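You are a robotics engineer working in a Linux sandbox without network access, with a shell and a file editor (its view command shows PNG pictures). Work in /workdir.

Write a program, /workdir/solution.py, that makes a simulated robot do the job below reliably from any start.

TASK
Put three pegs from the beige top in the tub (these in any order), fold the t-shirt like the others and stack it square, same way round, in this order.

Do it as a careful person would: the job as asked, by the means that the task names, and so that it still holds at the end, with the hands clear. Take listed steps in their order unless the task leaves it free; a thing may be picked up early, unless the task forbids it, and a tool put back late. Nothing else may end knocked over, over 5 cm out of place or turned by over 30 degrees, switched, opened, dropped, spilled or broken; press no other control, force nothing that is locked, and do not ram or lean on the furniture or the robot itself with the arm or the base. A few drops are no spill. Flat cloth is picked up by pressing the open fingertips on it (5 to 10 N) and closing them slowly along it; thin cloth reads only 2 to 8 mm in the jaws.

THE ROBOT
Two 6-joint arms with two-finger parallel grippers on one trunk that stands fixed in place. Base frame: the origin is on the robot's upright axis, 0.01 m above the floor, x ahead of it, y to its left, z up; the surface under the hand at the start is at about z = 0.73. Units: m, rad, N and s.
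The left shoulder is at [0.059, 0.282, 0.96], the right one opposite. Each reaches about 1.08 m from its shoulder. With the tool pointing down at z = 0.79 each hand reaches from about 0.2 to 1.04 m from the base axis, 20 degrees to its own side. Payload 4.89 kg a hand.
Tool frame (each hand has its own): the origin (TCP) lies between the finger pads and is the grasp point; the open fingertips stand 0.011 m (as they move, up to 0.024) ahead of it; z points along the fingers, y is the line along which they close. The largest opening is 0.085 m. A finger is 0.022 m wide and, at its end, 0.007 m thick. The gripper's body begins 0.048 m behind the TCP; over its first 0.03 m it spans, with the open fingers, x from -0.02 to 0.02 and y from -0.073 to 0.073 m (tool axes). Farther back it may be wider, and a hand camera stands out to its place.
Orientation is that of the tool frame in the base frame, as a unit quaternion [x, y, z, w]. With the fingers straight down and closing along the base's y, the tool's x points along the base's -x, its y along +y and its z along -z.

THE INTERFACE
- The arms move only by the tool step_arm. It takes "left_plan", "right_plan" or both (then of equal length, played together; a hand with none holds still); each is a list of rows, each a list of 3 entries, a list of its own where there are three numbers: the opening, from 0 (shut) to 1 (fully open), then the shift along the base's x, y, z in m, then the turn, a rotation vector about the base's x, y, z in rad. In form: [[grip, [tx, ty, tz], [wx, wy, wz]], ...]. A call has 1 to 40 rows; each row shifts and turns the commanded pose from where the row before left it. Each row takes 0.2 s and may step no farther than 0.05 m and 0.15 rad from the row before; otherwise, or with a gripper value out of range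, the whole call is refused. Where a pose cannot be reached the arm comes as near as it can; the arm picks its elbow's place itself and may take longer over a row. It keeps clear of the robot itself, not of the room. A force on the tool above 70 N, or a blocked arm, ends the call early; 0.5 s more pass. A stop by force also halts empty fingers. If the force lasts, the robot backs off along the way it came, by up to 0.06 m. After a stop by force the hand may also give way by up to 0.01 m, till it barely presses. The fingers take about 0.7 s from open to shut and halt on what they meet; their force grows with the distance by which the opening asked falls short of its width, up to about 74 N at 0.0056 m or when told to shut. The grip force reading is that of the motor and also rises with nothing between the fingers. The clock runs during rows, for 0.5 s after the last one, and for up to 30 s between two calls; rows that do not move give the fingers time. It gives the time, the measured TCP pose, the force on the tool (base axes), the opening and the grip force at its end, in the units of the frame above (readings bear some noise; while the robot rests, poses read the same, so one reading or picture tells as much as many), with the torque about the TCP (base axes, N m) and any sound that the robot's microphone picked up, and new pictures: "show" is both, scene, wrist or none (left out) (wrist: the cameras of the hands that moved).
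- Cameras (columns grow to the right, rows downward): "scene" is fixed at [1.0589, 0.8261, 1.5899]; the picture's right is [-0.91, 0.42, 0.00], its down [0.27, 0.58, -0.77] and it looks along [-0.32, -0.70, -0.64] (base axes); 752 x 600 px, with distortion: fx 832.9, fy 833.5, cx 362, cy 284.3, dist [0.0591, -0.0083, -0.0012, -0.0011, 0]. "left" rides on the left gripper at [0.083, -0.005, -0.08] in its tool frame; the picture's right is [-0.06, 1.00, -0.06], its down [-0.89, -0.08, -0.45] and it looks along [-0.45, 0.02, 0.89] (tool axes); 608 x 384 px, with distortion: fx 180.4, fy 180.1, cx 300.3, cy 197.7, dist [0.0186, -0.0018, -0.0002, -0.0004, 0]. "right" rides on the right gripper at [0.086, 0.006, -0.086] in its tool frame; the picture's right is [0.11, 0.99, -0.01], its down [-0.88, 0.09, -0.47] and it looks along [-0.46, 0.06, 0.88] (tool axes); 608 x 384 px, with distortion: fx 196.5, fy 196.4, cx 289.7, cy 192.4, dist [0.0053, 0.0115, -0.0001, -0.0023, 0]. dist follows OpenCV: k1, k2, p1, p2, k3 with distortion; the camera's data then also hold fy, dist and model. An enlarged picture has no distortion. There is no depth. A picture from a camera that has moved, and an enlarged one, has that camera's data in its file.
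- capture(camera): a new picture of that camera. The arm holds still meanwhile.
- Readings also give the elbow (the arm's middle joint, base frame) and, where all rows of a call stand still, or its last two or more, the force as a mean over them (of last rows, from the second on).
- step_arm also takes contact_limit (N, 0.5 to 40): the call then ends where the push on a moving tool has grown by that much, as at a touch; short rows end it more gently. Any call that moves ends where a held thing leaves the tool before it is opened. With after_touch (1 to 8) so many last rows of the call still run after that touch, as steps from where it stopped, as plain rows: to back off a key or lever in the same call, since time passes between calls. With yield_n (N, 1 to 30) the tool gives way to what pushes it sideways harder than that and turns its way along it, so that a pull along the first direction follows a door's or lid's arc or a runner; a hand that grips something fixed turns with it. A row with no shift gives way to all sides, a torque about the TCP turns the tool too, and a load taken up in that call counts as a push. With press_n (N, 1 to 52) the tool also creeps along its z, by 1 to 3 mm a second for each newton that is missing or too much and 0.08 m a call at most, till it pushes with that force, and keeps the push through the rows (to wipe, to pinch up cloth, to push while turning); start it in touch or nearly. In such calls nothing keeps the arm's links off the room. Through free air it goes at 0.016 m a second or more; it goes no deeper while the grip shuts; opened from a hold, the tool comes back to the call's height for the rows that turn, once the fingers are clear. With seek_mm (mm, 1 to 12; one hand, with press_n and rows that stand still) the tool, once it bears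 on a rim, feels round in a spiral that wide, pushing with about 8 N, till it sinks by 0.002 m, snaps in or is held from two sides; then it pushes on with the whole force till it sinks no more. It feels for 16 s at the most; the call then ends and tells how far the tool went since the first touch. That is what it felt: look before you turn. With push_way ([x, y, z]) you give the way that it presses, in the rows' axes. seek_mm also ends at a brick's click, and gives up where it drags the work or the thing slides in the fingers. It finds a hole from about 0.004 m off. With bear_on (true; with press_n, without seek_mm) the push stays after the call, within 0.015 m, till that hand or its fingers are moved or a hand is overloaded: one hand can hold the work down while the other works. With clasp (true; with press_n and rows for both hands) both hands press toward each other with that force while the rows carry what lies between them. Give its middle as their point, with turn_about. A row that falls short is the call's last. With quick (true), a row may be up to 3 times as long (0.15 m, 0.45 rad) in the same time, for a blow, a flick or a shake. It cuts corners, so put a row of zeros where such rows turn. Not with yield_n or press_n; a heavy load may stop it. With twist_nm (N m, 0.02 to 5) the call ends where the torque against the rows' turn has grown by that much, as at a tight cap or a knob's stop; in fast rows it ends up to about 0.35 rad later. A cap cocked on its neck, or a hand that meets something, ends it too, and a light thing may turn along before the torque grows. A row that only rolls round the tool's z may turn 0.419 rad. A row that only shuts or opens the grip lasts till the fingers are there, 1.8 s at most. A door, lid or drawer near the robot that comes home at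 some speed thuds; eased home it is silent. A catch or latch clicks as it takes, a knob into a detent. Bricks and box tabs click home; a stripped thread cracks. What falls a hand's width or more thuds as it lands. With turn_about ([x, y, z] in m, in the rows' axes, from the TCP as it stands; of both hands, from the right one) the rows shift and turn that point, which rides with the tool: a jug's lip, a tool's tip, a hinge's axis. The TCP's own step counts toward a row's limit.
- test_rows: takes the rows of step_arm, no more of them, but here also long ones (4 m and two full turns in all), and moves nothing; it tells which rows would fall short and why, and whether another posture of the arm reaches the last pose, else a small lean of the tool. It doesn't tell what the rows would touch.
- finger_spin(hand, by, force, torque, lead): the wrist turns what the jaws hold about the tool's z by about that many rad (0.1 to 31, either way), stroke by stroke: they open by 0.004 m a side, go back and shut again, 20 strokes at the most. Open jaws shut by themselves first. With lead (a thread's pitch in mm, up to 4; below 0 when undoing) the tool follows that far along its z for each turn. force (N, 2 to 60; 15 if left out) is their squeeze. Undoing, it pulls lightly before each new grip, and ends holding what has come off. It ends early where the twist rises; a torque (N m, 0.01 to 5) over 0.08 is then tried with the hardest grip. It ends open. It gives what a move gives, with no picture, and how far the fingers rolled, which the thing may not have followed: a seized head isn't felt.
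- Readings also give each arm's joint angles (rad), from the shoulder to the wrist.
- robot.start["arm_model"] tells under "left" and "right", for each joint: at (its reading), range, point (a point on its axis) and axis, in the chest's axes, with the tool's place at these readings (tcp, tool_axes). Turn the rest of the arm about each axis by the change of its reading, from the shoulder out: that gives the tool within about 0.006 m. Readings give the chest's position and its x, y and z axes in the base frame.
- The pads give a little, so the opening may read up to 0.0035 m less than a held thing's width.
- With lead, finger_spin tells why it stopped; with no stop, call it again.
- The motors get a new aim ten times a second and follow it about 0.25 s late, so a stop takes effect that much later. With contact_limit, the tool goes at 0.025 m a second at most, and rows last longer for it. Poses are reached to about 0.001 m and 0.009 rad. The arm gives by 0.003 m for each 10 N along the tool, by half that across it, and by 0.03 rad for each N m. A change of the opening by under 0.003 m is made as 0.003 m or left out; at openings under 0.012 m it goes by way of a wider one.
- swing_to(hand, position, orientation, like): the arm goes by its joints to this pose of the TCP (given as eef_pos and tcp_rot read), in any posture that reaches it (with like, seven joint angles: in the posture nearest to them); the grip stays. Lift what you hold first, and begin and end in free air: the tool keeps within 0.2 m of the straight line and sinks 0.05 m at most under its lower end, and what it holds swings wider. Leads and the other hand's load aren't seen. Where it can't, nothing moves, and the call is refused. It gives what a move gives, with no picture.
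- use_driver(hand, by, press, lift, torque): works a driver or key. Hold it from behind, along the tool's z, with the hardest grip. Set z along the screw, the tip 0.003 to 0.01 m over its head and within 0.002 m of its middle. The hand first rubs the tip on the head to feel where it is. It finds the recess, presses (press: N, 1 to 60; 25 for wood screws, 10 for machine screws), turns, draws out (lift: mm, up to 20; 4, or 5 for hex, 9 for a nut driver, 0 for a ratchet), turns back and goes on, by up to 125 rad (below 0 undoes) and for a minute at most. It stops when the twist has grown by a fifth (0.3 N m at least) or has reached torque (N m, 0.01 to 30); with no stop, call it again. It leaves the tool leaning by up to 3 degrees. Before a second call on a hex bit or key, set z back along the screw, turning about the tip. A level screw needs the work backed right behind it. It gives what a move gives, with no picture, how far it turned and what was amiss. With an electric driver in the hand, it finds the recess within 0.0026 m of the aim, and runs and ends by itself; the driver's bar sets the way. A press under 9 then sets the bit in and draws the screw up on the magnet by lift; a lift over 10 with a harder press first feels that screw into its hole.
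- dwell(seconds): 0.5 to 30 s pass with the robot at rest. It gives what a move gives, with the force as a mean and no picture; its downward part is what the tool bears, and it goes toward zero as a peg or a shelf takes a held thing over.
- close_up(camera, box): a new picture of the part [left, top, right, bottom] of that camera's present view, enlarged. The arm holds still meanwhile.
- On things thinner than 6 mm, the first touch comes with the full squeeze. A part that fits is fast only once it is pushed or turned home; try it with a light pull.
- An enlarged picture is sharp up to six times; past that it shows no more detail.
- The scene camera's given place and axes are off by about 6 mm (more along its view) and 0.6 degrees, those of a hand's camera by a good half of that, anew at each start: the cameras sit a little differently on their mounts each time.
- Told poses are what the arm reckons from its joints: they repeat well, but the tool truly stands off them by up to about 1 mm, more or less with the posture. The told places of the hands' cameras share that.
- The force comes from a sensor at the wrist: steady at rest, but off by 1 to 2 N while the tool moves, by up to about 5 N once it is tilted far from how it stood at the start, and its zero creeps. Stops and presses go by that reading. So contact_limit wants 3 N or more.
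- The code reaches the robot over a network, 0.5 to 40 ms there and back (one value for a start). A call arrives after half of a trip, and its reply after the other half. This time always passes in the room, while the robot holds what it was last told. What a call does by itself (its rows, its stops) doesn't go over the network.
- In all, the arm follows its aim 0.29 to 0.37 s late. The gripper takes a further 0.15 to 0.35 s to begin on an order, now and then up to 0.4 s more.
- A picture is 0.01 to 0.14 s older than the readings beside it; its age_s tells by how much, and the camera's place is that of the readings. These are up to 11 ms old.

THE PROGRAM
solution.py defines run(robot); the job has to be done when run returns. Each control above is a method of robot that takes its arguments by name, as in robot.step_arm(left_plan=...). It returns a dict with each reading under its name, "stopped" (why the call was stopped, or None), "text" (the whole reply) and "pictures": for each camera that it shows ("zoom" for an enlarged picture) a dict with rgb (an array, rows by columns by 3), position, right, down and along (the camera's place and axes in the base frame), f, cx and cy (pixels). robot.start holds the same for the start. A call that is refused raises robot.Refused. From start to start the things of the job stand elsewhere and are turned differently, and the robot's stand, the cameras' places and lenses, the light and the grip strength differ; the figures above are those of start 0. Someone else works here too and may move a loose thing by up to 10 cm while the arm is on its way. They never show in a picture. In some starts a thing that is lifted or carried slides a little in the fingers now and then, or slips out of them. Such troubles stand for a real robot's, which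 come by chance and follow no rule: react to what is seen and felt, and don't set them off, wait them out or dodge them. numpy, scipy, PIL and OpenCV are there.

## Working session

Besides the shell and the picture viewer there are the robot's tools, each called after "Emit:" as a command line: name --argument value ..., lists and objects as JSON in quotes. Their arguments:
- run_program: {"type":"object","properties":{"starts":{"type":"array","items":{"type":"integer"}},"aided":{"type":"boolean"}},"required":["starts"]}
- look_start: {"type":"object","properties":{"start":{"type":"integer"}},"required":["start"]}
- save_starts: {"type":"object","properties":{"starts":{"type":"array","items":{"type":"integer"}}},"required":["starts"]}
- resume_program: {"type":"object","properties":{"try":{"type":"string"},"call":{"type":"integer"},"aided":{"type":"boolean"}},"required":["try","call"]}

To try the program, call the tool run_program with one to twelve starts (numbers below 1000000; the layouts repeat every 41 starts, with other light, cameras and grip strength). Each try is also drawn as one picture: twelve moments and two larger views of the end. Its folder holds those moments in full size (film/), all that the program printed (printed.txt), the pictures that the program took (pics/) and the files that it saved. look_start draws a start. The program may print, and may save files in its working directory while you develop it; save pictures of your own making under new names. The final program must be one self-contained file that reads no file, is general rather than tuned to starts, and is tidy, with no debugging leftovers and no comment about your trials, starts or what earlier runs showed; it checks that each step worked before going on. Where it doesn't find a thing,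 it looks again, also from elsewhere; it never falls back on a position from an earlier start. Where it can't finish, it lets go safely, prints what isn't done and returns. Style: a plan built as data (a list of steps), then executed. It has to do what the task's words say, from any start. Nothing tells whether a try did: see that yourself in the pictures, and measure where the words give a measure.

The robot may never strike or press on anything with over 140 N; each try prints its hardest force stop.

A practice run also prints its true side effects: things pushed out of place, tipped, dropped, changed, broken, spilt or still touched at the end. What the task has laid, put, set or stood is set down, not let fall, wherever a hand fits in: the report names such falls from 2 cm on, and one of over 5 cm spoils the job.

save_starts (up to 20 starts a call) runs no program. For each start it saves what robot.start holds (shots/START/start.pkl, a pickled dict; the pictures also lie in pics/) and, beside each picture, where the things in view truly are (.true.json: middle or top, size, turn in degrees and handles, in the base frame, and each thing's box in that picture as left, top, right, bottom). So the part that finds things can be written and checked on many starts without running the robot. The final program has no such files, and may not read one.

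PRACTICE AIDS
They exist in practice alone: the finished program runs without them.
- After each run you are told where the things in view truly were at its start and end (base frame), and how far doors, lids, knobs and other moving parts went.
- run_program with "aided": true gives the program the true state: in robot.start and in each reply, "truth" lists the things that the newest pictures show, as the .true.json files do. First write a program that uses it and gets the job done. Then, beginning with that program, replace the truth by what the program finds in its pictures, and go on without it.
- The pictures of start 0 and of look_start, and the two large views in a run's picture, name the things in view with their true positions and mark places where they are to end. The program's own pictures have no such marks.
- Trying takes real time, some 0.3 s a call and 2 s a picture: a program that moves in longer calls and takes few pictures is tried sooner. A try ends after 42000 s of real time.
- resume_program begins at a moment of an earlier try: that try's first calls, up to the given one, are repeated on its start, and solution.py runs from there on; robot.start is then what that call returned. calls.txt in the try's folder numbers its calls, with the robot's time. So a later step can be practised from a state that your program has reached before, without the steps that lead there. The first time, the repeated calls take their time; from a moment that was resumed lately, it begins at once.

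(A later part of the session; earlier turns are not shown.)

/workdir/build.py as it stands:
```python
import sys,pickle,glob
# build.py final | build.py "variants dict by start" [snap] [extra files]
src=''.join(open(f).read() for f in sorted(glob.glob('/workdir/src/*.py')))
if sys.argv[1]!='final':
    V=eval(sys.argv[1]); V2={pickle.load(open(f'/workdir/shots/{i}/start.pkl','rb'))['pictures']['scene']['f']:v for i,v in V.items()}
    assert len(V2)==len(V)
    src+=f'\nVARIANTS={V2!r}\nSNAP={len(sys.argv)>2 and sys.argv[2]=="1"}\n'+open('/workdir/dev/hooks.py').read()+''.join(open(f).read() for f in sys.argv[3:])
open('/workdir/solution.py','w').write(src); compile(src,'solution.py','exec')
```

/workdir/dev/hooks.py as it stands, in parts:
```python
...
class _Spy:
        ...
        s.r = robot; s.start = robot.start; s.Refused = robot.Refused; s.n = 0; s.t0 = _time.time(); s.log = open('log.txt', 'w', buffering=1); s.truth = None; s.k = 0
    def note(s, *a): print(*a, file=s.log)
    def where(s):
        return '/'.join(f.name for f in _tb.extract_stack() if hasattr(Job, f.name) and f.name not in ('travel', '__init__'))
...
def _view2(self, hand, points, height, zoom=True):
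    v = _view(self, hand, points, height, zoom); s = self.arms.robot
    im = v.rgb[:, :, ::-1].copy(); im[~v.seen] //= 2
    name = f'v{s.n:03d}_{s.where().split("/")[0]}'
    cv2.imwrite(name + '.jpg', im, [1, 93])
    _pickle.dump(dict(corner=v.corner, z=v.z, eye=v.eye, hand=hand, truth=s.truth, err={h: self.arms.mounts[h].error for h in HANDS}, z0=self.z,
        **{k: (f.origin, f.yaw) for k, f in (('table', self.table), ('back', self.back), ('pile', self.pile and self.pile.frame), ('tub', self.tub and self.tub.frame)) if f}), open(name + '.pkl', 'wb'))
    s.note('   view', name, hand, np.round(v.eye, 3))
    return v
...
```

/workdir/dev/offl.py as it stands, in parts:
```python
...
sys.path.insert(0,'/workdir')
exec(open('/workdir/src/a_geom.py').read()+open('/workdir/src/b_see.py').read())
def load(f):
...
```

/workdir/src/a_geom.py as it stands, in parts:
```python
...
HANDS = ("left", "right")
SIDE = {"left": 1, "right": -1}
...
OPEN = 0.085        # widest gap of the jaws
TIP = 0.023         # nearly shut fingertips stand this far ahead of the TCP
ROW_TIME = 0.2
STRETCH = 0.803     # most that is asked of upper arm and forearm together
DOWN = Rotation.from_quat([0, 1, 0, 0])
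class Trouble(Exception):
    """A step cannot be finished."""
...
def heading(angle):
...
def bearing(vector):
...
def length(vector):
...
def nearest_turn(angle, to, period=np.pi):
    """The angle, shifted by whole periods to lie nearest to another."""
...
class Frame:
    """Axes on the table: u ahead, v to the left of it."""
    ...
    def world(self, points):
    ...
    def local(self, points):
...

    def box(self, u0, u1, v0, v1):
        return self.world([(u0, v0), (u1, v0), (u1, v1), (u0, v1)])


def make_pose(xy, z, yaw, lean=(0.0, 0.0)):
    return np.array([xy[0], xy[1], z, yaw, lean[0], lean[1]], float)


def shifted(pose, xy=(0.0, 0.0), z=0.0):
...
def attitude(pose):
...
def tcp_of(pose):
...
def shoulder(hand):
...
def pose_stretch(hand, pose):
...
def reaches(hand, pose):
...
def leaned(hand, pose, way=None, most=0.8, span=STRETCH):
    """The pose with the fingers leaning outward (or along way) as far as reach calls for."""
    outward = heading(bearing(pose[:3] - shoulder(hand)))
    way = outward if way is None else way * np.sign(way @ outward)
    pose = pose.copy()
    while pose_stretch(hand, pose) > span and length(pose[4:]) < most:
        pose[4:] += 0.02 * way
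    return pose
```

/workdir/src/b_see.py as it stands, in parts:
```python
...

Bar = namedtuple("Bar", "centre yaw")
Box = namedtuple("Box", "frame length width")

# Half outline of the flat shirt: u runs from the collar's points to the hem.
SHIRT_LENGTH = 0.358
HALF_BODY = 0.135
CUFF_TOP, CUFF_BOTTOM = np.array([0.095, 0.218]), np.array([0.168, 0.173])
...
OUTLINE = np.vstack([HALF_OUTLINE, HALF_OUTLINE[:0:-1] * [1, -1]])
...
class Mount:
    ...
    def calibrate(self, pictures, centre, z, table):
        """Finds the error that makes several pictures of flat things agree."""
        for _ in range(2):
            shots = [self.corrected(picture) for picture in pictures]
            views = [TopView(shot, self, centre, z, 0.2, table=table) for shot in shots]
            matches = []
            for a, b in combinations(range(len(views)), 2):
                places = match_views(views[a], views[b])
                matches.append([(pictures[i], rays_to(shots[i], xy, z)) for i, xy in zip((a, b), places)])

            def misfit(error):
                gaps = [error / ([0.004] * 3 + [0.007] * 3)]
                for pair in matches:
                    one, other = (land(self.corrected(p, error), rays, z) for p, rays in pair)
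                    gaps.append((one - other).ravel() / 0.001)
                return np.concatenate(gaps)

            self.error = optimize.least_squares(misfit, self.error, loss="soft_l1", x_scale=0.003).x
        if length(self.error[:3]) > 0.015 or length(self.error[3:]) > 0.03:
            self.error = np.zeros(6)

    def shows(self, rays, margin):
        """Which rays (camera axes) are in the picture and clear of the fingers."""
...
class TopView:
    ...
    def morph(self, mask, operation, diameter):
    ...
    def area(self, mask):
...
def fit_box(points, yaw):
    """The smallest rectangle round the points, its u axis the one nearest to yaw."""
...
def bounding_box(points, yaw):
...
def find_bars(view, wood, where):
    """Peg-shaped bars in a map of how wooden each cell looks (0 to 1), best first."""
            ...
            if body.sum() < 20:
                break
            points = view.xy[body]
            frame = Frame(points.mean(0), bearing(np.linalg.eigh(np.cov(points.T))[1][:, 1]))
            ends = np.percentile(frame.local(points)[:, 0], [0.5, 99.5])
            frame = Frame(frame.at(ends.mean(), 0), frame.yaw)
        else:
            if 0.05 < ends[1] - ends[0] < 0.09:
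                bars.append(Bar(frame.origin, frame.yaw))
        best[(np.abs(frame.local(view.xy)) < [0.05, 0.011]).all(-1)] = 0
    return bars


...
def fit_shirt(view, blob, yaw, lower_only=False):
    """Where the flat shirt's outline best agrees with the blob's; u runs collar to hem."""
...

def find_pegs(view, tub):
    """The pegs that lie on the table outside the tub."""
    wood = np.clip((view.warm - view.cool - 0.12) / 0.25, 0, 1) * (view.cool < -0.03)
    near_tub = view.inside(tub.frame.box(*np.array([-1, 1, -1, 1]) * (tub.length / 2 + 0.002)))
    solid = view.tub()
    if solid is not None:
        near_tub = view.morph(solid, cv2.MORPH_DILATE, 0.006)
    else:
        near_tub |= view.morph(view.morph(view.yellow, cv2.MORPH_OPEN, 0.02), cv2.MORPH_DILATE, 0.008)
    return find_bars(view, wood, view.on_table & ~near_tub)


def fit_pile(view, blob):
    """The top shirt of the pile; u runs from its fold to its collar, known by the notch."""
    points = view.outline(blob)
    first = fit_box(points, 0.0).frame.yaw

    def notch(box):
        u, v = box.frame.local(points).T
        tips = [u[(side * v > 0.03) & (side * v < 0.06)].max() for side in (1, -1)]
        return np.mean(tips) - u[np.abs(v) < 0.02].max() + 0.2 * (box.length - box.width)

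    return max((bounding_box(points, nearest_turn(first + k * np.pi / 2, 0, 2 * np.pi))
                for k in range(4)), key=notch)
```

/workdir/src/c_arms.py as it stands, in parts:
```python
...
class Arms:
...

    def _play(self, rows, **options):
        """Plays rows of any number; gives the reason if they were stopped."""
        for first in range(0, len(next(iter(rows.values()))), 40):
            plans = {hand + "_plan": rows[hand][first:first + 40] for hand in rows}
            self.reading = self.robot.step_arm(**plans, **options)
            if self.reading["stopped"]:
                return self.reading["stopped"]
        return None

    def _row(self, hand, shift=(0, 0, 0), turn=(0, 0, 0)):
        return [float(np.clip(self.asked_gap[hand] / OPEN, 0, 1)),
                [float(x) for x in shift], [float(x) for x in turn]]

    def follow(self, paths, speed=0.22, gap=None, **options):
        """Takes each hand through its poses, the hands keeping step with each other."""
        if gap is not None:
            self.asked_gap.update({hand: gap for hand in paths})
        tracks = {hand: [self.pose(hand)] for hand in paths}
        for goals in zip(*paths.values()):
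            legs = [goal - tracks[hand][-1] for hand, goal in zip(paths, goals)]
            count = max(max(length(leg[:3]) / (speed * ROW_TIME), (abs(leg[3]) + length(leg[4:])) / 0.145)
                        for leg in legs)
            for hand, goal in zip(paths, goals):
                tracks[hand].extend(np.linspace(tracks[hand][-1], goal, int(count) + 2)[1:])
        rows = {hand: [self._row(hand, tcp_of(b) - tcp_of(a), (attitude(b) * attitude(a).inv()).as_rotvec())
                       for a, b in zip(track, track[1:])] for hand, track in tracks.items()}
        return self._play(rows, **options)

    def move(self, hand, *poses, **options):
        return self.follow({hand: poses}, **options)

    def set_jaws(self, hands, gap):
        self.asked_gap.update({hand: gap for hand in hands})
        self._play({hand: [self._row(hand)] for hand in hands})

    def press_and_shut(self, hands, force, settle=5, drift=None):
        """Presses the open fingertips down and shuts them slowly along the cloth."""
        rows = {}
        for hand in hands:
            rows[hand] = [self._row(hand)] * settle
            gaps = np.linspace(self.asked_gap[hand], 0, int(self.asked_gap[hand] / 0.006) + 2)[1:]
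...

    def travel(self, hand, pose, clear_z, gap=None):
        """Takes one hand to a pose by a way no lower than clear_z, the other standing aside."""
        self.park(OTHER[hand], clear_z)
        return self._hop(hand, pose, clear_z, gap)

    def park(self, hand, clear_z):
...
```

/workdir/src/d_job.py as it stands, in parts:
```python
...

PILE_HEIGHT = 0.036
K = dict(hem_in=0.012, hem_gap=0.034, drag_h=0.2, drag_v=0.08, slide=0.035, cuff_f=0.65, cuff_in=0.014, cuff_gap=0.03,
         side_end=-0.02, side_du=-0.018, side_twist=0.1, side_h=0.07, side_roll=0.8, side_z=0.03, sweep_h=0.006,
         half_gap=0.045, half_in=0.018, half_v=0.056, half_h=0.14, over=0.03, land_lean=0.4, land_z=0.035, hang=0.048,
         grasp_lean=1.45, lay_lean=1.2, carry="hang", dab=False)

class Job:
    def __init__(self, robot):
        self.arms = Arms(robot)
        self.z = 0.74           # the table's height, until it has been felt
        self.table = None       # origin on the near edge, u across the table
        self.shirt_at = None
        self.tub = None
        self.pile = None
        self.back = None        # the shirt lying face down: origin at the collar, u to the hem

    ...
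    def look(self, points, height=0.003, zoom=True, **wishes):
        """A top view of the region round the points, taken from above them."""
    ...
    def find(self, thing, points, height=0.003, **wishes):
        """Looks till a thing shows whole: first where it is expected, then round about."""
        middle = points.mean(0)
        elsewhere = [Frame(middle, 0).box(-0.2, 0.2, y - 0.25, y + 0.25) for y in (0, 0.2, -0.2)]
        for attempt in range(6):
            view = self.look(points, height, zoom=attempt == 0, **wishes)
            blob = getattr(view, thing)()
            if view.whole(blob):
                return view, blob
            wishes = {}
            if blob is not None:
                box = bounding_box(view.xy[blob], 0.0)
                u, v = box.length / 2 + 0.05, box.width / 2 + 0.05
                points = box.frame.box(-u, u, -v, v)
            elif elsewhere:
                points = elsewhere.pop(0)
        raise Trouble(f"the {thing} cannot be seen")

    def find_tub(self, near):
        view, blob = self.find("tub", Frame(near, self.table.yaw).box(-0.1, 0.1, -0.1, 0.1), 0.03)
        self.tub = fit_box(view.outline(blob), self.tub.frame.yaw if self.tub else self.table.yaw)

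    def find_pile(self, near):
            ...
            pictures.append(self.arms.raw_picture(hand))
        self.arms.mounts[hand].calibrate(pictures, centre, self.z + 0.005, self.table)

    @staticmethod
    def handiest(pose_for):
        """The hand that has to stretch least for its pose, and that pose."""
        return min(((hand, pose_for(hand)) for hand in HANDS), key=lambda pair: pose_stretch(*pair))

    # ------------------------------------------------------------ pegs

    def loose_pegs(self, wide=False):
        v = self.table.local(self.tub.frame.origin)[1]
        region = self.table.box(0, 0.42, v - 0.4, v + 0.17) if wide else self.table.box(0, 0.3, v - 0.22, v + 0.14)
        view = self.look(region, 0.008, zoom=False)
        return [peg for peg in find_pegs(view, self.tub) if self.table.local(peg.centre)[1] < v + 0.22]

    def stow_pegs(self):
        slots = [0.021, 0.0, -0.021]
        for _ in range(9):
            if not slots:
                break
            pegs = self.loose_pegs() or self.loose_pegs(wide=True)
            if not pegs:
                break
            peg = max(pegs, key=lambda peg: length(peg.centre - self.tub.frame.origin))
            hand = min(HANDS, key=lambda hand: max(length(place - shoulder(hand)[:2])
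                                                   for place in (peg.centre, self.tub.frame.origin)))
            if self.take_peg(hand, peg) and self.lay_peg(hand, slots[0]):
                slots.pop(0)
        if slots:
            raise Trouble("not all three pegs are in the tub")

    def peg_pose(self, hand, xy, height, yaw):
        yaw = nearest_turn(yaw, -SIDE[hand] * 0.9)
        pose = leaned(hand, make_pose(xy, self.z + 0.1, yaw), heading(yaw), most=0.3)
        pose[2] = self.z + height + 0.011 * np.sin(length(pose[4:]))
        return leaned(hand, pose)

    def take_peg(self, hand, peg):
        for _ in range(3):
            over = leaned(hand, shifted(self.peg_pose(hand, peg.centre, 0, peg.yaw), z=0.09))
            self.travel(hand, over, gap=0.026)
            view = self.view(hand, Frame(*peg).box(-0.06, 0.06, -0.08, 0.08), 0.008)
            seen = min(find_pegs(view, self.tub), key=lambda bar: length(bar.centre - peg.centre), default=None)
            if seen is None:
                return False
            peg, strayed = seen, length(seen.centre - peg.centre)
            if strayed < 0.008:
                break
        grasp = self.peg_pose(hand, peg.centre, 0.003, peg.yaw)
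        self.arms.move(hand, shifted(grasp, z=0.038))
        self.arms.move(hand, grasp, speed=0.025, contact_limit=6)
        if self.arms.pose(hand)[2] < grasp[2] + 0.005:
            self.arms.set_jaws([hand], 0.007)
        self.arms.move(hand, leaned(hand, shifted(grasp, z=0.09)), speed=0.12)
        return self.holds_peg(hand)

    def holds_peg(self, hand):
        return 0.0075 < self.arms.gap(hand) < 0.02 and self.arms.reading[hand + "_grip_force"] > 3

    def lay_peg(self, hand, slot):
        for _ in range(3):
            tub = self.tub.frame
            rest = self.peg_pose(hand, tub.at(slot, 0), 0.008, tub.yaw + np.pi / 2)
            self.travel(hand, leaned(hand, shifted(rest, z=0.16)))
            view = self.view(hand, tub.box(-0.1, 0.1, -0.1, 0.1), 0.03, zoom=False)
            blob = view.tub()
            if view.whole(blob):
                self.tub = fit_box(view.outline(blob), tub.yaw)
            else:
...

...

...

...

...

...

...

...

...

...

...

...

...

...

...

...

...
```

View /workdir/pics/m0.png

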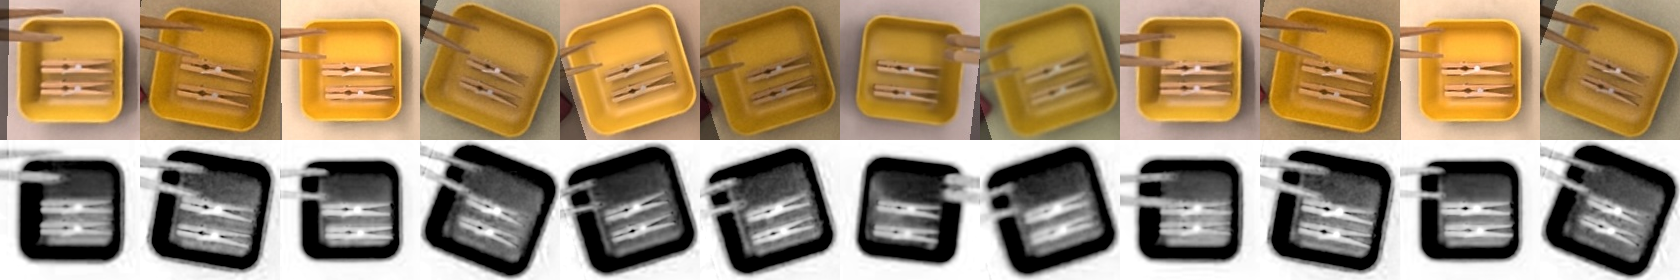

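```bash
cd /workdir && mkdir -p old && cp -r src old/src_008 && python3 - <<'EOF'
s=open('src/a_geom.py').read()
s=s.replace('''    while pose_stretch(hand, pose) > span and length(pose[4:]) < most:
''','''    while pose_stretch(hand, pose) > span and (length(pose[4:]) < most or pose[4:] @ way < 0):
''')
s=s.replace('''    def box(self, u0''','''    def moved(self, u, v=0.0, turn=0.0):
        return Frame(self.at(u, v), self.yaw + turn)

    def box(self, u0''')
s=s.replace('''def make_pose(xy''','''class Box(namedtuple("Box", "frame length width")):
    """A rectangle about its frame's origin, its length along u."""

    def corners(self, margin=0.0):
        u, v = self.length / 2 + margin, self.width / 2 + margin
        return self.frame.box(-u, u, -v, v)

    def border(self):
        return np.linspace(self.corners(), np.roll(self.corners(), 1, 0), 12).reshape(-1, 2)


def make_pose(xy''')
open('src/a_geom.py','w').write(s)

s=open('src/b_see.py').read()
s=s.replace('''Bar = namedtuple("Bar", "centre yaw")
Box = namedtuple("Box", "frame length width")

''','')
s=s.replace("bars.append(Bar(frame.origin, frame.yaw))","bars.append(frame)")
a=s.index('def find_pegs'); 
s=s[:a]+'''def find_pegs(view, tub):
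    """The pegs that lie on the table outside the tub."""
    wood = np.clip((view.warm - view.cool - 0.1) / 0.22, 0, 1) * (view.cool < -0.02)
    solid = view.tub()
    if solid is not None:
        near_tub = view.morph(solid, cv2.MORPH_DILATE, 0.008)
    else:
        patches = view.morph(view.yellow, cv2.MORPH_OPEN, 0.02)
        near_tub = view.inside(tub.corners(0.002)) | view.morph(patches, cv2.MORPH_DILATE, 0.008)
    return find_bars(view, wood, view.on_table & ~near_tub)


def find_springs(view, tub):
    """The pegs in the tub, known by their steel springs."""
    pale = cv2.GaussianBlur(view.log[..., 2], (0, 0), 2) - cv2.GaussianBlur(view.log[..., 2], (0, 0), 6)
    pale[~view.inside(tub.corners(-0.017))] = 0
    peaks = (pale == ndimage.maximum_filter(pale, 15)) & (pale > max(0.55 * pale.max(), 0.1))
    return view.xy[peaks]


def spans(edge, stations):
    """Least and greatest v of an outline at each u."""
    slices = [edge[np.abs(edge[:, 0] - u) < np.abs(edge[:, 0] - u).min() + 0.004, 1] for u in stations]
    return np.array([(v.min(), v.max()) for v in slices])


def fit_folded(points, yaw):
    """The rectangle of a folded garment, laid midway between its long sides."""
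    for _ in range(2):
        box = bounding_box(points, yaw)
        stations = box.length * np.linspace(-0.33, 0.33, 12)
        sides = spans(box.frame.local(points), stations)
        slope, offset = np.polyfit(stations, sides.mean(1), 1)
        yaw += slope
    return Box(box.frame.moved(0, offset, slope), box.length, np.ptp(sides, axis=1).mean())


def fit_pile(view, blob):
    """The top shirt of the pile; u runs from its fold to its collar, known by the notch."""
    points = view.outline(blob)
    first = fit_box(points, 0.0).frame.yaw

    def notch(box):
        u, v = box.frame.local(points).T
        tips = [u[(side * v > 0.03) & (side * v < 0.06)].max() for side in (1, -1)]
        return np.mean(tips) - u[np.abs(v) < 0.02].max() + 0.2 * (box.length - box.width)

    rough = max((bounding_box(points, nearest_turn(first + k * np.pi / 2, 0, 2 * np.pi))
                 for k in range(4)), key=notch)
    return fit_folded(points, rough.frame.yaw)
'''
s=s.replace("length(self.error[:3]) > 0.015 or length(self.error[3:]) > 0.03","length(self.error[:3]) > 0.025 or length(self.error[3:]) > 0.04")
open('src/b_see.py','w').write(s)

s=open('src/c_arms.py').read()
a=s.index('    def _play'); b=s.index('    def travel')
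s=s[:a]+'''    def _play(self, rows, **options):
        """Plays rows; tells whether a touch that was asked for ended them."""
        self.reading = self.robot.step_arm(**{hand + "_plan": rows[hand] for hand in rows}, **options)
        reason = self.reading["stopped"] or ""
        touched = "as was asked" in reason
        if reason and not touched and "left the tool" not in reason:
            raise Trouble("an arm met something in its way")
        return touched

    def _row(self, hand, shift=(0, 0, 0), turn=(0, 0, 0)):
        return [float(np.clip(self.asked_gap[hand] / OPEN, 0, 1)),
                [float(x) for x in shift], [float(x) for x in turn]]

    def follow(self, paths, speed=0.22, gap=None, **options):
        """Takes the hands in step through their poses; tells whether a touch ended the move."""
        hands, goals = list(paths), np.array(list(zip(*paths.values())))
        if gap is not None:
            self.asked_gap.update({hand: gap for hand in hands})
        while len(goals):
            track, legs = [np.array([self.pose(hand) for hand in hands])], [0]
            for leg, goal in enumerate(goals):
                count = 1 + int(max(max(length(way[:3]) / (speed * ROW_TIME),
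                                        (abs(way[3]) + length(way[4:])) / ROW_TURN) for way in goal - track[-1]))
                track.extend(np.linspace(track[-1], goal, count + 1)[1:])
                legs += [leg] * (count - 1) + [leg + 1]
            track = np.array(track[:MOST_ROWS + 1])
            rows = {hand: [self._row(hand, tcp_of(b) - tcp_of(a), (attitude(b) * attitude(a).inv()).as_rotvec())
                           for a, b in zip(track[:-1, i], track[1:, i])] for i, hand in enumerate(hands)}
            if self._play(rows, **options):
                return True
            off = np.linalg.norm(track[..., :3] - [self.pose(hand)[:3] for hand in hands], axis=-1).max(1)
            if self.reading["stopped"]:     # what was held is gone: the move goes on
                goals = goals[legs[off.argmin()]:]
            elif off[-1] > 0.012:           # a pose is out of reach: on to the next one
                goals = goals[legs[max(off.argmin() - 1, 0)] + 1:]
            else:
                goals = goals[legs[len(track) - 1]:]
        return False

    def move(self, hand, *poses, **options):
        return self.follow({hand: poses}, **options)

    def set_jaws(self, hands, gap):
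        self.asked_gap.update({hand: gap for hand in hands})
        self._play({hand: [self._row(hand)] for hand in hands})

    def press_and_shut(self, hands, force, toward=None):
        """Presses the open fingertips down and shuts them slowly along the cloth.

        With a way given, the finger on that side stays put and the other comes to it.
        """
        rows = {}
        for hand in hands:
            rows[hand] = [self._row(hand)] * 5
            gaps, step = np.linspace(self.asked_gap[hand], 0, int(self.asked_gap[hand] / 0.006) + 2, retstep=True)
            rub = 0.0012 * heading(self.pose(hand)[3])
            for index, gap in enumerate(gaps[1:]):
                self.asked_gap[hand] = gap
                shift = (-1) ** index * rub if toward is None else -step / 2 * toward
                rows[hand].append(self._row(hand, (*shift, 0)))
            rows[hand] += [self._row(hand)] * 4
        self._play(rows, press_n=force, push_way=[0, 0, -1])

'''+s[b:]
open('src/c_arms.py','w').write(s)
s=open('src/a_geom.py').read()
s=s.replace("ROW_TIME = 0.2\n","ROW_TIME, ROW_TURN, MOST_ROWS = 0.2, 0.145, 40\n")
open('src/a_geom.py','w').write(s)

s=open('src/d_job.py').read()
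a=s.index('K = dict('); b=s.index('class Job')
s=s[:a]+'''K = dict(hem_in=0.018, hem_gap=0.028, drag_h=0.2, drag_v=0.08, half_w=0.073, cuff_u=0.135, side_du=0.0, side_h=0.07, side_v=0.14,
         tilt=0.05, bite=0.026, land=-0.022, half_h=0.15, force_slide=0.0)


'''+s[b:]
a=s.index('    # ------------------------------------------------------------ pegs')
s=s[:a]+'''    # ------------------------------------------------------------ pegs

    def stow_pegs(self):
        laid = 0
        for _ in range(10):
            inside = find_springs(self.find_tub(self.tub.frame.origin), self.tub)
            note("springs", len(inside), "laid", laid)
            if min(laid, len(inside)) >= PEGS:
                return
            peg = self.loose_peg()
            if peg is None:
                break
            hand = min(HANDS, key=lambda hand: max(length(place - shoulder(hand)[:2])
                                                   for place in (peg.origin, self.tub.frame.origin)))
            taken = self.tub.frame.local(inside)[:, 0]
            slot = max((0.021, 0.0, -0.021), key=lambda u: np.abs(taken - u).min(initial=0.014))
            if self.take_peg(hand, peg) and self.lay_peg(hand, slot):
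                laid += 1
        if peg or max(laid, len(inside)) < PEGS:
            raise Trouble("not all three pegs are in the tub")

    def loose_peg(self):
        """Looks the table over, beginning at the tub, till a peg shows."""
        start = self.table.moved(0, self.table.local(self.tub.frame.origin)[1])
        for u, v in ((0.1, -0.08), (0.1, 0.08), (0.28, -0.14), (0.3, 0.08), (0.1, -0.28), (0.3, -0.32)):
            view = self.look(start.moved(u, v).box(-0.11, 0.11, -0.13, 0.13), 0.008)
            pegs = [peg for peg in find_pegs(view, self.tub) if start.local(peg.origin)[1] < 0.22]
            if pegs:
                return max(pegs, key=lambda peg: length(peg.origin - self.tub.frame.origin))
        return None

    def peg_pose(self, hand, xy, height, yaw):
        yaw = nearest_turn(yaw, -SIDE[hand] * 0.9)
        pose = leaned(hand, make_pose(xy, self.z + 0.06, yaw), heading(yaw), most=0.3)
        pose[2] = self.z + height + FINGER / 2 * np.sin(length(pose[4:]))
        return leaned(hand, pose)

    def take_peg(self, hand, peg):
        for _ in range(3):
            over = leaned(hand, shifted(self.peg_pose(hand, peg.origin, 0, peg.yaw), z=0.09))
            self.travel(hand, over, gap=0.026)
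            view = self.view(hand, peg.box(-0.06, 0.06, -0.08, 0.08), 0.008)
            seen = min(find_pegs(view, self.tub), key=lambda bar: length(bar.origin - peg.origin), default=None)
            if seen is None:
                return False
            peg, strayed = seen, length(seen.origin - peg.origin)
            if strayed < 0.008:
                break
        grasp = self.peg_pose(hand, peg.origin, 0.003, peg.yaw)
        self.arms.move(hand, shifted(grasp, z=0.038))
        self.arms.move(hand, grasp, speed=0.025, contact_limit=6)
        if self.arms.pose(hand)[2] < grasp[2] + 0.005:
            self.arms.set_jaws([hand], 0.007)
        self.arms.move(hand, leaned(hand, shifted(grasp, z=0.042)), speed=0.12)
        return self.holds_peg(hand)

    def holds_peg(self, hand):
        return 0.0075 < self.arms.gap(hand) < 0.02 and self.arms.reading[hand + "_grip_force"] > 3

    def lay_peg(self, hand, slot):
        """Carries the peg low over the rim and sets it on the tub's floor."""
        for _ in range(4):
            tub = self.tub
            rest = self.peg_pose(hand, tub.frame.at(slot, 0), 0.008, tub.frame.yaw + np.pi / 2)
            over = leaned(hand, shifted(rest, z=0.037))
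            self.arms.move(hand, over)
            if not self.holds_peg(hand):
                return False
            view = self.view(hand, tub.corners(0.04), TUB_HEIGHT, zoom=False)
            yellow = view.morph(view.yellow, cv2.MORPH_OPEN, 0.012)
            within, astray = (view.area(yellow & where) for where in (
                view.inside(tub.corners()), ~view.inside(tub.corners(0.008))))
            note("yellow", within, astray)
            if within > 0.001 and astray < 0.1 * within:
                self.arms.move(hand, rest, speed=0.025, contact_limit=4)
                if self.arms.pose(hand)[2] < rest[2] + 0.015:
                    self.arms.set_jaws([hand], 0.019)
                    self.arms.move(hand, over, speed=0.12)
                    return True
                self.arms.move(hand, over, speed=0.12)
            self.find_tub(tub.frame.origin, hands=(hand,))
        raise Trouble("a peg could not be set in the tub")

    # ------------------------------------------------------------ handling cloth

    def pinch_pose(self, hand, xy, closing, near_yaw=0.0, dip=0.0):
        """Fingertips on the cloth, the jaws closing along a way; dip lowers the hind finger."""
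        yaw = nearest_turn(bearing(closing) + np.pi / 2, near_yaw)
        pose = leaned(hand, make_pose(xy, self.z + 0.004, yaw, dip * closing), heading(yaw), span=STRETCH - 0.015)
        return shifted(pose, z=FINGER / 2 * np.sin(length(pose[4:])))

    def pinch(self, poses, gap, toward=None):
        """Takes up cloth with each hand at its pose; tells whether all hold some."""
        for hand in HANDS:
            if list(poses) != [hand]:
                self.arms.park(hand, self.z + 0.09)
        if len(poses) == 1:
            self.travel(*[(hand, shifted(pose, z=0.025)) for hand, pose in poses.items()][0], gap=gap)
        else:
            self.arms.follow({hand: [leaned(hand, shifted(pose, z=0.08))] for hand, pose in poses.items()}, gap=gap)
        empty = list(poses)
        for force in (6, 8, 10):
            self.arms.follow({hand: [shifted(poses[hand], z=0.006)] for hand in empty})
            self.arms.press_and_shut(empty, force, toward)
            empty = [hand for hand in empty if not self.holds_cloth(hand)]
            if not empty:
                return True
            gap += 0.006
            self.arms.follow({hand: [shifted(self.arms.pose(hand), z=0.025), shifted(poses[hand], z=0.025)]
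                              for hand in empty})
            self.arms.set_jaws(empty, gap)
        self.let_go(list(poses))
        return False

    def holds_cloth(self, *hands):
        return all(0.001 < self.arms.gap(hand) < 0.015 for hand in hands)

    def let_go(self, hands, slide=(0.0, 0.0), gap=0.018):
        """Opens the jaws, slides them off the cloth's edge, which uncurls it, and rises."""
        self.arms.set_jaws(hands, gap)
        paths = {}
        for hand in hands:
            off = leaned(hand, shifted(self.arms.pose(hand), slide))
            paths[hand] = [off, leaned(hand, shifted(off, z=0.06), most=1.0)]
        self.arms.follow(paths, speed=0.12)

    def slide(self, spot, shift, height):
        """Slides the shirt over the table under the open fingertips."""
        hand, _ = self.handiest(lambda hand: make_pose(spot + shift / 2, self.z, 0))
        lean = max((self.pinch_pose(hand, xy, self.lie.v)[4:] for xy in (spot, spot + shift)), key=length)
        over = make_pose(spot, self.z + height, self.lie.yaw, lean)
        self.travel(hand, over, gap=0.07)
        self.arms.move(hand, shifted(over, z=-height - 0.01), speed=0.025, contact_limit=3)
        end = shifted(self.arms.pose(hand), shift)
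        self.arms.move(hand, end, leaned(hand, shifted(end, z=0.06)), speed=0.07)
        self.lie = Frame(self.lie.origin + shift, self.lie.yaw)

    def room(self, frame, side, near, far):
        """How far the table is free of tub and pile to one side of a frame's u axis."""
        u, v = frame.local(np.vstack([self.tub.border(), self.pile.border()])).T
        return np.min(side * v, where=(u > near) & (u < far) & (side * v > 0), initial=0.3)

    def free_range(self, frame):
        """How far the spread shirt may shift to the right and to the left of a frame."""
        parts = ((0.03, 0.14, CUFF_TOP[1]), (0.14, 0.19, 0.2), (0.19, 0.4, HALF_BODY + 0.02))
        return [side * min(self.room(frame, side, near, far) - half for near, far, half in parts)
                for side in (-1, 1)]

    # ------------------------------------------------------------ turning the shirt over

    def look_at_front(self):
        view, blob = self.find("shirt", Frame(self.shirt_at, self.table.yaw).box(-0.22, 0.2, -0.24, 0.24),
                               above=self.shirt_at - 0.1 * self.table.u)
        self.shirt_at = view.xy[blob].mean(0)
        return view, blob, fit_shirt(view, blob, self.table.yaw + np.pi, lower_only=True)

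    def lane(self):
        """Where to lay the turned shirt: between pile and tub, near both arms."""
        lane = self.table.moved(0.025, self.table.local(self.shirt_at)[1])
        right, left = self.free_range(lane)
        note("lane", right, left)
        return lane.moved(0, max(left - 0.035, min(left - 0.01, (left + right) / 2)))

    def take_hem(self):
        for _ in range(3):
            view, blob, front = self.look_at_front()
            edge = front.local(view.outline(blob))
            poses = {}
            for hand in HANDS:
                v = -SIDE[hand] * HEM_GRIP
                hem = spans(edge[:, ::-1], [v])[0, 1]
                poses[hand] = self.pinch_pose(hand, front.at(hem - K["hem_in"], v), front.u, -SIDE[hand] * np.pi / 2)
            if self.pinch(poses, K["hem_gap"]):
                self.arms.follow({hand: [shifted(poses[hand], z=0.07)] for hand in HANDS}, speed=0.15)
                if self.holds_cloth(*HANDS):
                    return
                self.arms.follow({hand: [shifted(poses[hand], 0.02 * front.u, 0.012)] for hand in HANDS}, speed=0.1)
                self.let_go(HANDS, 0.03 * front.u)
        raise Trouble("the hem was not caught")

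    def turn_over(self):
        lane = self.lane()
        self.take_hem()

        def at(hand, u, height):
            return leaned(hand, make_pose(lane.at(u, SIDE[hand] * HEM_GRIP), self.z + height,
                                          lane.yaw - SIDE[hand] * np.pi / 2))

        def through(stations, speed):
            self.arms.follow({hand: [at(hand, *station) for station in stations] for hand in HANDS}, speed=speed)

        end = SHIRT_LENGTH - 0.035
        while not all(reaches(hand, at(hand, end + SLIDE_OFF, 0.02)) for hand in HANDS):
            end -= 0.005
        h = K["drag_h"]
        through([(0.055, 0.15), (0.025, 0.3), (-0.105, 0.37), (-0.095, h + 0.02)], 0.2)
        through([(0.025, h), (0.155, h * 0.62), (end - 0.03, 0.03), (end, 0.016)], K["drag_v"])
        self.let_go(HANDS, SLIDE_OFF * lane.u)
        self.lie = lane.moved(end + 0.035 - SHIRT_LENGTH)

    def look_at_back(self):
        return self.find("shirt", self.lie.world(OUTLINE * [1.15, 1.1] - [0.03, 0]))

    def settle(self):
        """Sees that the shirt lies spread, face down and clear of edge, tub and pile."""
        for attempt in range(3):
            view, blob = self.look_at_back()
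            lie = self.lie = fit_shirt(view, blob, self.lie.yaw, lower_only=True)
            body = view.inside(lie.box(0.05, SHIRT_LENGTH, -HALF_BODY, HALF_BODY))
            margin = self.table.local(lie.at(0, np.array([-0.06, 0.06])))[:, 0].min()
            right, left = self.free_range(lie.moved(max(0.02 - margin, 0)))
            ahead = 0.025 - margin if margin < 0.008 else 0.0
            aside = min(left - 0.01, (left + right) / 2) if min(left, -right) < 0.005 else 0.0
            aside += K["force_slide"] * (attempt == 0)
            note("settle", view.red[body].mean(), "margin", margin, right, left)
            if view.red[body].mean() < 0.8:
                raise Trouble("the shirt does not lie spread on its face")
            shift = ahead * lie.u + np.clip(aside, -0.04, 0.04) * lie.v
            if length(shift) < 0.012 or attempt == 2:
                return
            self.slide(lie.at(0.175, 0) + 0.07 * shift / length(shift), shift, 0.015)

    # ------------------------------------------------------------ folding

    def outline(self, half_width):
        """The shirt's outline in the frame it lies in."""
        view, blob = self.find("shirt", self.lie.box(-0.03, 0.39, -half_width, half_width), 0.008,
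                               above=self.lie.at(0.16, 0), lowest=0.3)
        return self.lie.local(view.outline(blob))

    def fold_sides(self):
        """Turns in whatever lies beyond the fold lines: sleeves first, then hem corners."""
        half = K["half_w"]
        widest = CUFF_TOP[1]
        for _ in range(9):
            edge = self.outline(widest + 0.03)
            widest = np.abs(edge[:, 1]).max()
            note("strip", np.round(1000 * spans(edge, (0.04, 0.11, 0.18, 0.26, 0.33))).astype(int).tolist())
            for side in (1, -1):
                points = edge * [1, side]
                upper, lower = (part[part[:, 1].argmax()] for part in (
                    points[points[:, 0] < 0.19], points[points[:, 0] > 0.22]))
                if upper[1] > half + 0.03:
                    cuff = spans(points, [K["cuff_u"]])[0, 1]
                    u, v = (K["cuff_u"], cuff) if cuff > half + 0.04 else upper
                    v = min(v, self.room(self.lie, side, u - 0.025, u + 0.025) - 0.033)
                    self.turn_in(side, (u, v), (u + K["side_du"], 2 * half - v + K["bite"] + 0.015), K["side_h"])
                    break
                if lower[1] > half + 0.014:
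                    corner_out = lower[0] < 0.33 or lower[1] > 0.12
                    v = HALF_BODY + 0.005 if corner_out else lower[1]
                    self.turn_in(side, (min(lower[0], 0.335), lower[1]), (0.335, 2 * half - v + K["bite"]), 0.04)
                    break
            else:
                strip = fit_folded(self.lie.world(edge), self.lie.yaw)
                self.lie = strip.frame.moved(-strip.length / 2)
                return
        raise Trouble("the sides do not stay folded")

    def turn_in(self, side, edge, goal, rise):
        """Scoops up the cloth at a point of its edge and lays it over toward the middle."""
        lie, gap = self.lie, K["bite"] + 0.01
        inward = -side * lie.v
        spot, goal = lie.at(edge[0], side * (edge[1] - K["bite"] + gap / 2)), lie.at(goal[0], side * goal[1])
        end = make_pose(goal, self.z + 0.03, lie.yaw, -0.8 * inward)
        hand = min(HANDS, key=lambda hand: max(pose_stretch(hand, make_pose(xy, self.z, 0)) for xy in (spot, goal))
                   + 0.3 * pose_stretch(hand, end))
        if not self.pinch({hand: self.pinch_pose(hand, spot, inward, dip=K["tilt"])}, gap, inward):
            return
        start = self.arms.pose(hand)
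        self.arms.move(hand, *[leaned(hand, shifted(start + (end - start) * (1 - np.cos(a)) / 2, z=rise * np.sin(a)))
                               for a in np.linspace(0, np.pi, 9)[1:]], speed=K["side_v"])
        self.let_go([hand], SLIDE_OFF * inward)

    def fold_half(self):
        """Both hands draw the strip nearer by its shoulders and lay them over on the hem."""
        def at(hand, u, height, lean=0.0):
            pose = make_pose(lie.at(u, grips[hand]), self.z + height, lie.yaw - SIDE[hand] * np.pi / 2,
                             lean * lie.u - 0.08 * SIDE[hand] * lie.v)
            return leaned(hand, leaned(hand, pose, lie.v, most=0.3 + abs(lean)), lie.u)

        for _ in range(3):
            points = self.lie.world(self.outline(0.12))
            strip = fit_folded(points, self.lie.yaw)
            lie = self.lie = strip.frame.moved(-strip.length / 2)
            margin = self.table.local(lie.origin)[0]
            if margin < 0.002:
                self.slide(lie.at(0.24, 0), (0.025 - margin) * lie.u, 0.03)
                continue
            right, left = spans(lie.local(points), [0.045])[0]
            grips = {"left": left - 0.019, "right": right + 0.019}
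            if self.pinch({hand: at(hand, 0.026, 0.006, 0.03) for hand in HANDS}, 0.045):
                break
        else:
            raise Trouble("the shoulders were not caught")
        hem, h = 0.26 - margin, K["half_h"]
        note("hem planned", hem - 0.013)
        stations = [(0.02, 0.02), (hem - 0.325, 0.03), (hem - 0.265, 0.11), (hem - 0.2, h), (hem - 0.14, h, -0.1),
                    (hem - 0.075, 0.8 * h, -0.3), (hem + K["land"] - 0.008, 0.07, -0.4), (hem + K["land"], 0.035, -0.4)]
        self.arms.follow({hand: [at(hand, *station) for station in stations] for hand in HANDS}, speed=0.12)
        self.let_go(HANDS, SLIDE_OFF * lie.u, gap=0.025)
        self.lie = lie.moved(hem - 0.15)
        self.look_at_packet()

    def look_at_packet(self):
        view, blob = self.find("shirt", self.lie.box(-0.03, 0.21, -0.12, 0.12), 0.016, hands=("right",), lowest=0.3)
        packet = fit_folded(view.outline(blob), self.lie.yaw)
        self.lie = packet.frame.moved(-packet.length / 2)
        note("packet", packet[1:], self.table.local(self.lie.origin), self.lie.yaw - self.table.yaw)
        self.packet = packet
        return packet

    # ------------------------------------------------------------ stacking

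    def stack(self):
        hand, full = "right", self.packet.length
        self.find_pile(self.pile.frame.origin)
        self.slide(self.lie.at(0.08, 0), -(self.table.local(self.lie.origin)[0] + 0.048) * self.lie.u, 0.045)
        packet = self.look_at_packet()
        pile, lie = self.pile.frame, self.lie
        bite = min(-self.table.local(lie.origin)[0] - 0.003, 0.055)
        grasp = make_pose(lie.at(bite, 0), self.z + 0.014, lie.yaw - np.pi / 2, 1.45 * lie.u)
        self.travel(hand, shifted(grasp, -(bite + 0.02) * lie.u), gap=OPEN)
        self.arms.move(hand, grasp, speed=0.06)
        self.arms.set_jaws([hand], 0)
        if not self.holds_cloth(hand):
            raise Trouble("the folded shirt was not caught")
        end = full / 2 - (packet.length - bite)

        def at(u, height, lean):
            return make_pose(pile.at(u, 0), self.z + PILE_HEIGHT + height, pile.yaw - np.pi / 2, lean * pile.u)

        self.arms.move(hand, shifted(grasp, 0.02 * lie.u, 0.06), shifted(grasp, 0.05 * lie.u, 0.17),
                       at(0.085, 0.145, 1.35), speed=0.14)
        self.arms.move(hand, at(0.085, 0.095, 1.3), at(0.04, 0.07, 1.25), at(end + 0.025, 0.04, 1.15),
                       at(end, 0.022, 1.13), speed=0.08)
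        self.arms.move(hand, at(end, 0.03, 1.13), speed=0.008, gap=0.05)
        self.arms.move(hand, at(end - bite - 0.02, 0.033, 1.13), at(end - bite - 0.03, 0.1, 1.13), speed=0.08)
        self.arms.move(hand, at(end - bite - 0.03, 0.15, 0.6))
        view, blob = self.find("shirt", self.pile.corners(0.04), PILE_HEIGHT + 0.018, hands=(hand,), lowest=0.3)
        top = fit_folded(view.outline(blob), pile.yaw)
        note("result", top[1:], pile.local(top.frame.origin), top.frame.yaw - pile.yaw, "pile", self.pile[1:])


PLAN = [
    ("look the table over", Job.survey),
    ("put the three pegs in the tub", Job.stow_pegs),
    ("turn the shirt face down", Job.turn_over),
    ("lay it clear for folding", Job.settle),
    ("fold its sides in", Job.fold_sides),
    ("fold the collar over to the hem", Job.fold_half),
    ("stack the shirt on the pile", Job.stack),
]


def run(robot):
    job = Job(robot)
    for index, (_, step) in enumerate(PLAN):
        try:
            step(job)
        except (Trouble, robot.Refused) as trouble:
            print(f"Stopped: {trouble}. Not done: {'; '.join(name for name, _ in PLAN[index:])}.")
            break
    for hand in HANDS:
        job.arms.park(hand, job.z + 0.15)
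'''
s=s.replace('''PILE_HEIGHT = 0.036
''','''PEGS = 3
TUB_HEIGHT = 0.03
PILE_HEIGHT = 0.036
HEM_GRIP = HALF_BODY - 0.02     # each hand holds the hem this far from its middle
SLIDE_OFF = 0.035               # opened fingers slide this far to leave an edge
''')
s=s.replace("        self.back = None        # the shirt lying face down: origin at the collar, u to the hem","        self.lie = None         # the turned shirt: origin at its near end, u along it")
s=s.replace('''    def find_tub(self, near):
        view, blob = self.find("tub", Frame(near, self.table.yaw).box(-0.1, 0.1, -0.1, 0.1), 0.03)
        self.tub = fit_box(view.outline(blob), self.tub.frame.yaw if self.tub else self.table.yaw)
''','''    def find_tub(self, near, **wishes):
        view, blob = self.find("tub", Frame(near, self.table.yaw).box(-0.1, 0.1, -0.1, 0.1), TUB_HEIGHT, **wishes)
        self.tub = fit_box(view.outline(blob), self.tub.frame.yaw if self.tub else self.table.yaw)
        return view
''')
s=s.replace("            wishes = {}\n","            wishes = {\"hands\": wishes.get(\"hands\", HANDS)}\n")
open('src/d_job.py','w').write(s)
s=open('src/a_geom.py').read()
s=s.replace("TIP = 0.023 ","FINGER = 0.022      # width of a finger\nTIP = 0.023 ")
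open('src/a_geom.py','w').write(s)
s=open('dev/hooks.py').read()
s=s.replace("('back', self.back)","('back', self.lie)").replace("def note(s, *a): print(*a, file=s.log)","""def note(s, *a):
        import re; print(re.sub(r'(\\d\\.\\d{4})\\d+', r'\\1', ' '.join(map(str, a)).replace('np.float64', '')), file=s.log)""")
open('dev/hooks.py','w').write(s)
EOF
grep -o "stopped in row [0-9]* ([a-z ]*): [^;(]*" runs/00*/log.txt | sed 's/.*): //; s/[0-9]\+/N/' | sort | uniq -c
cat > lg.sh <<'EOF'
#!/bin/bash
# lg.sh run pattern [starts]
r=$1; p=$2; shift; shift
for d in $(ls -d runs/${r}_start* | sort -t t -k3 -n); do s=${d##*start}; if [ $# -gt 0 ] && [[ ! " $* " =~ " $s " ]]; then continue; fi; echo "== $s $(tail -c 300 $d/printed.txt | cut -c1-70 | tail -1)"; grep -E "$p" $d/log.txt | grep -v "as much as" | sed -E 's/ t=[0-9.]+ w=[0-9]+//; s/ F\[[^]]*\]//g' | cut -c1-${W:-200}; done
EOF
chmod +x lg.sh
python3 build.py "{19:dict(),43:dict(side_h=.09,force_slide=-.02),84:dict(side_h=.05),7:dict(),12:dict(side_du=.012),13:dict(),4:dict(side_v=.24),1:dict(side_v=.24,side_du=.012)}" 0
```

```text
      1 the arm was blocked 
     37 the force on the tool changed by as much as was asked
      1 the force on the tool passed its limit at N N 
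      3 the held thing left the tool
```

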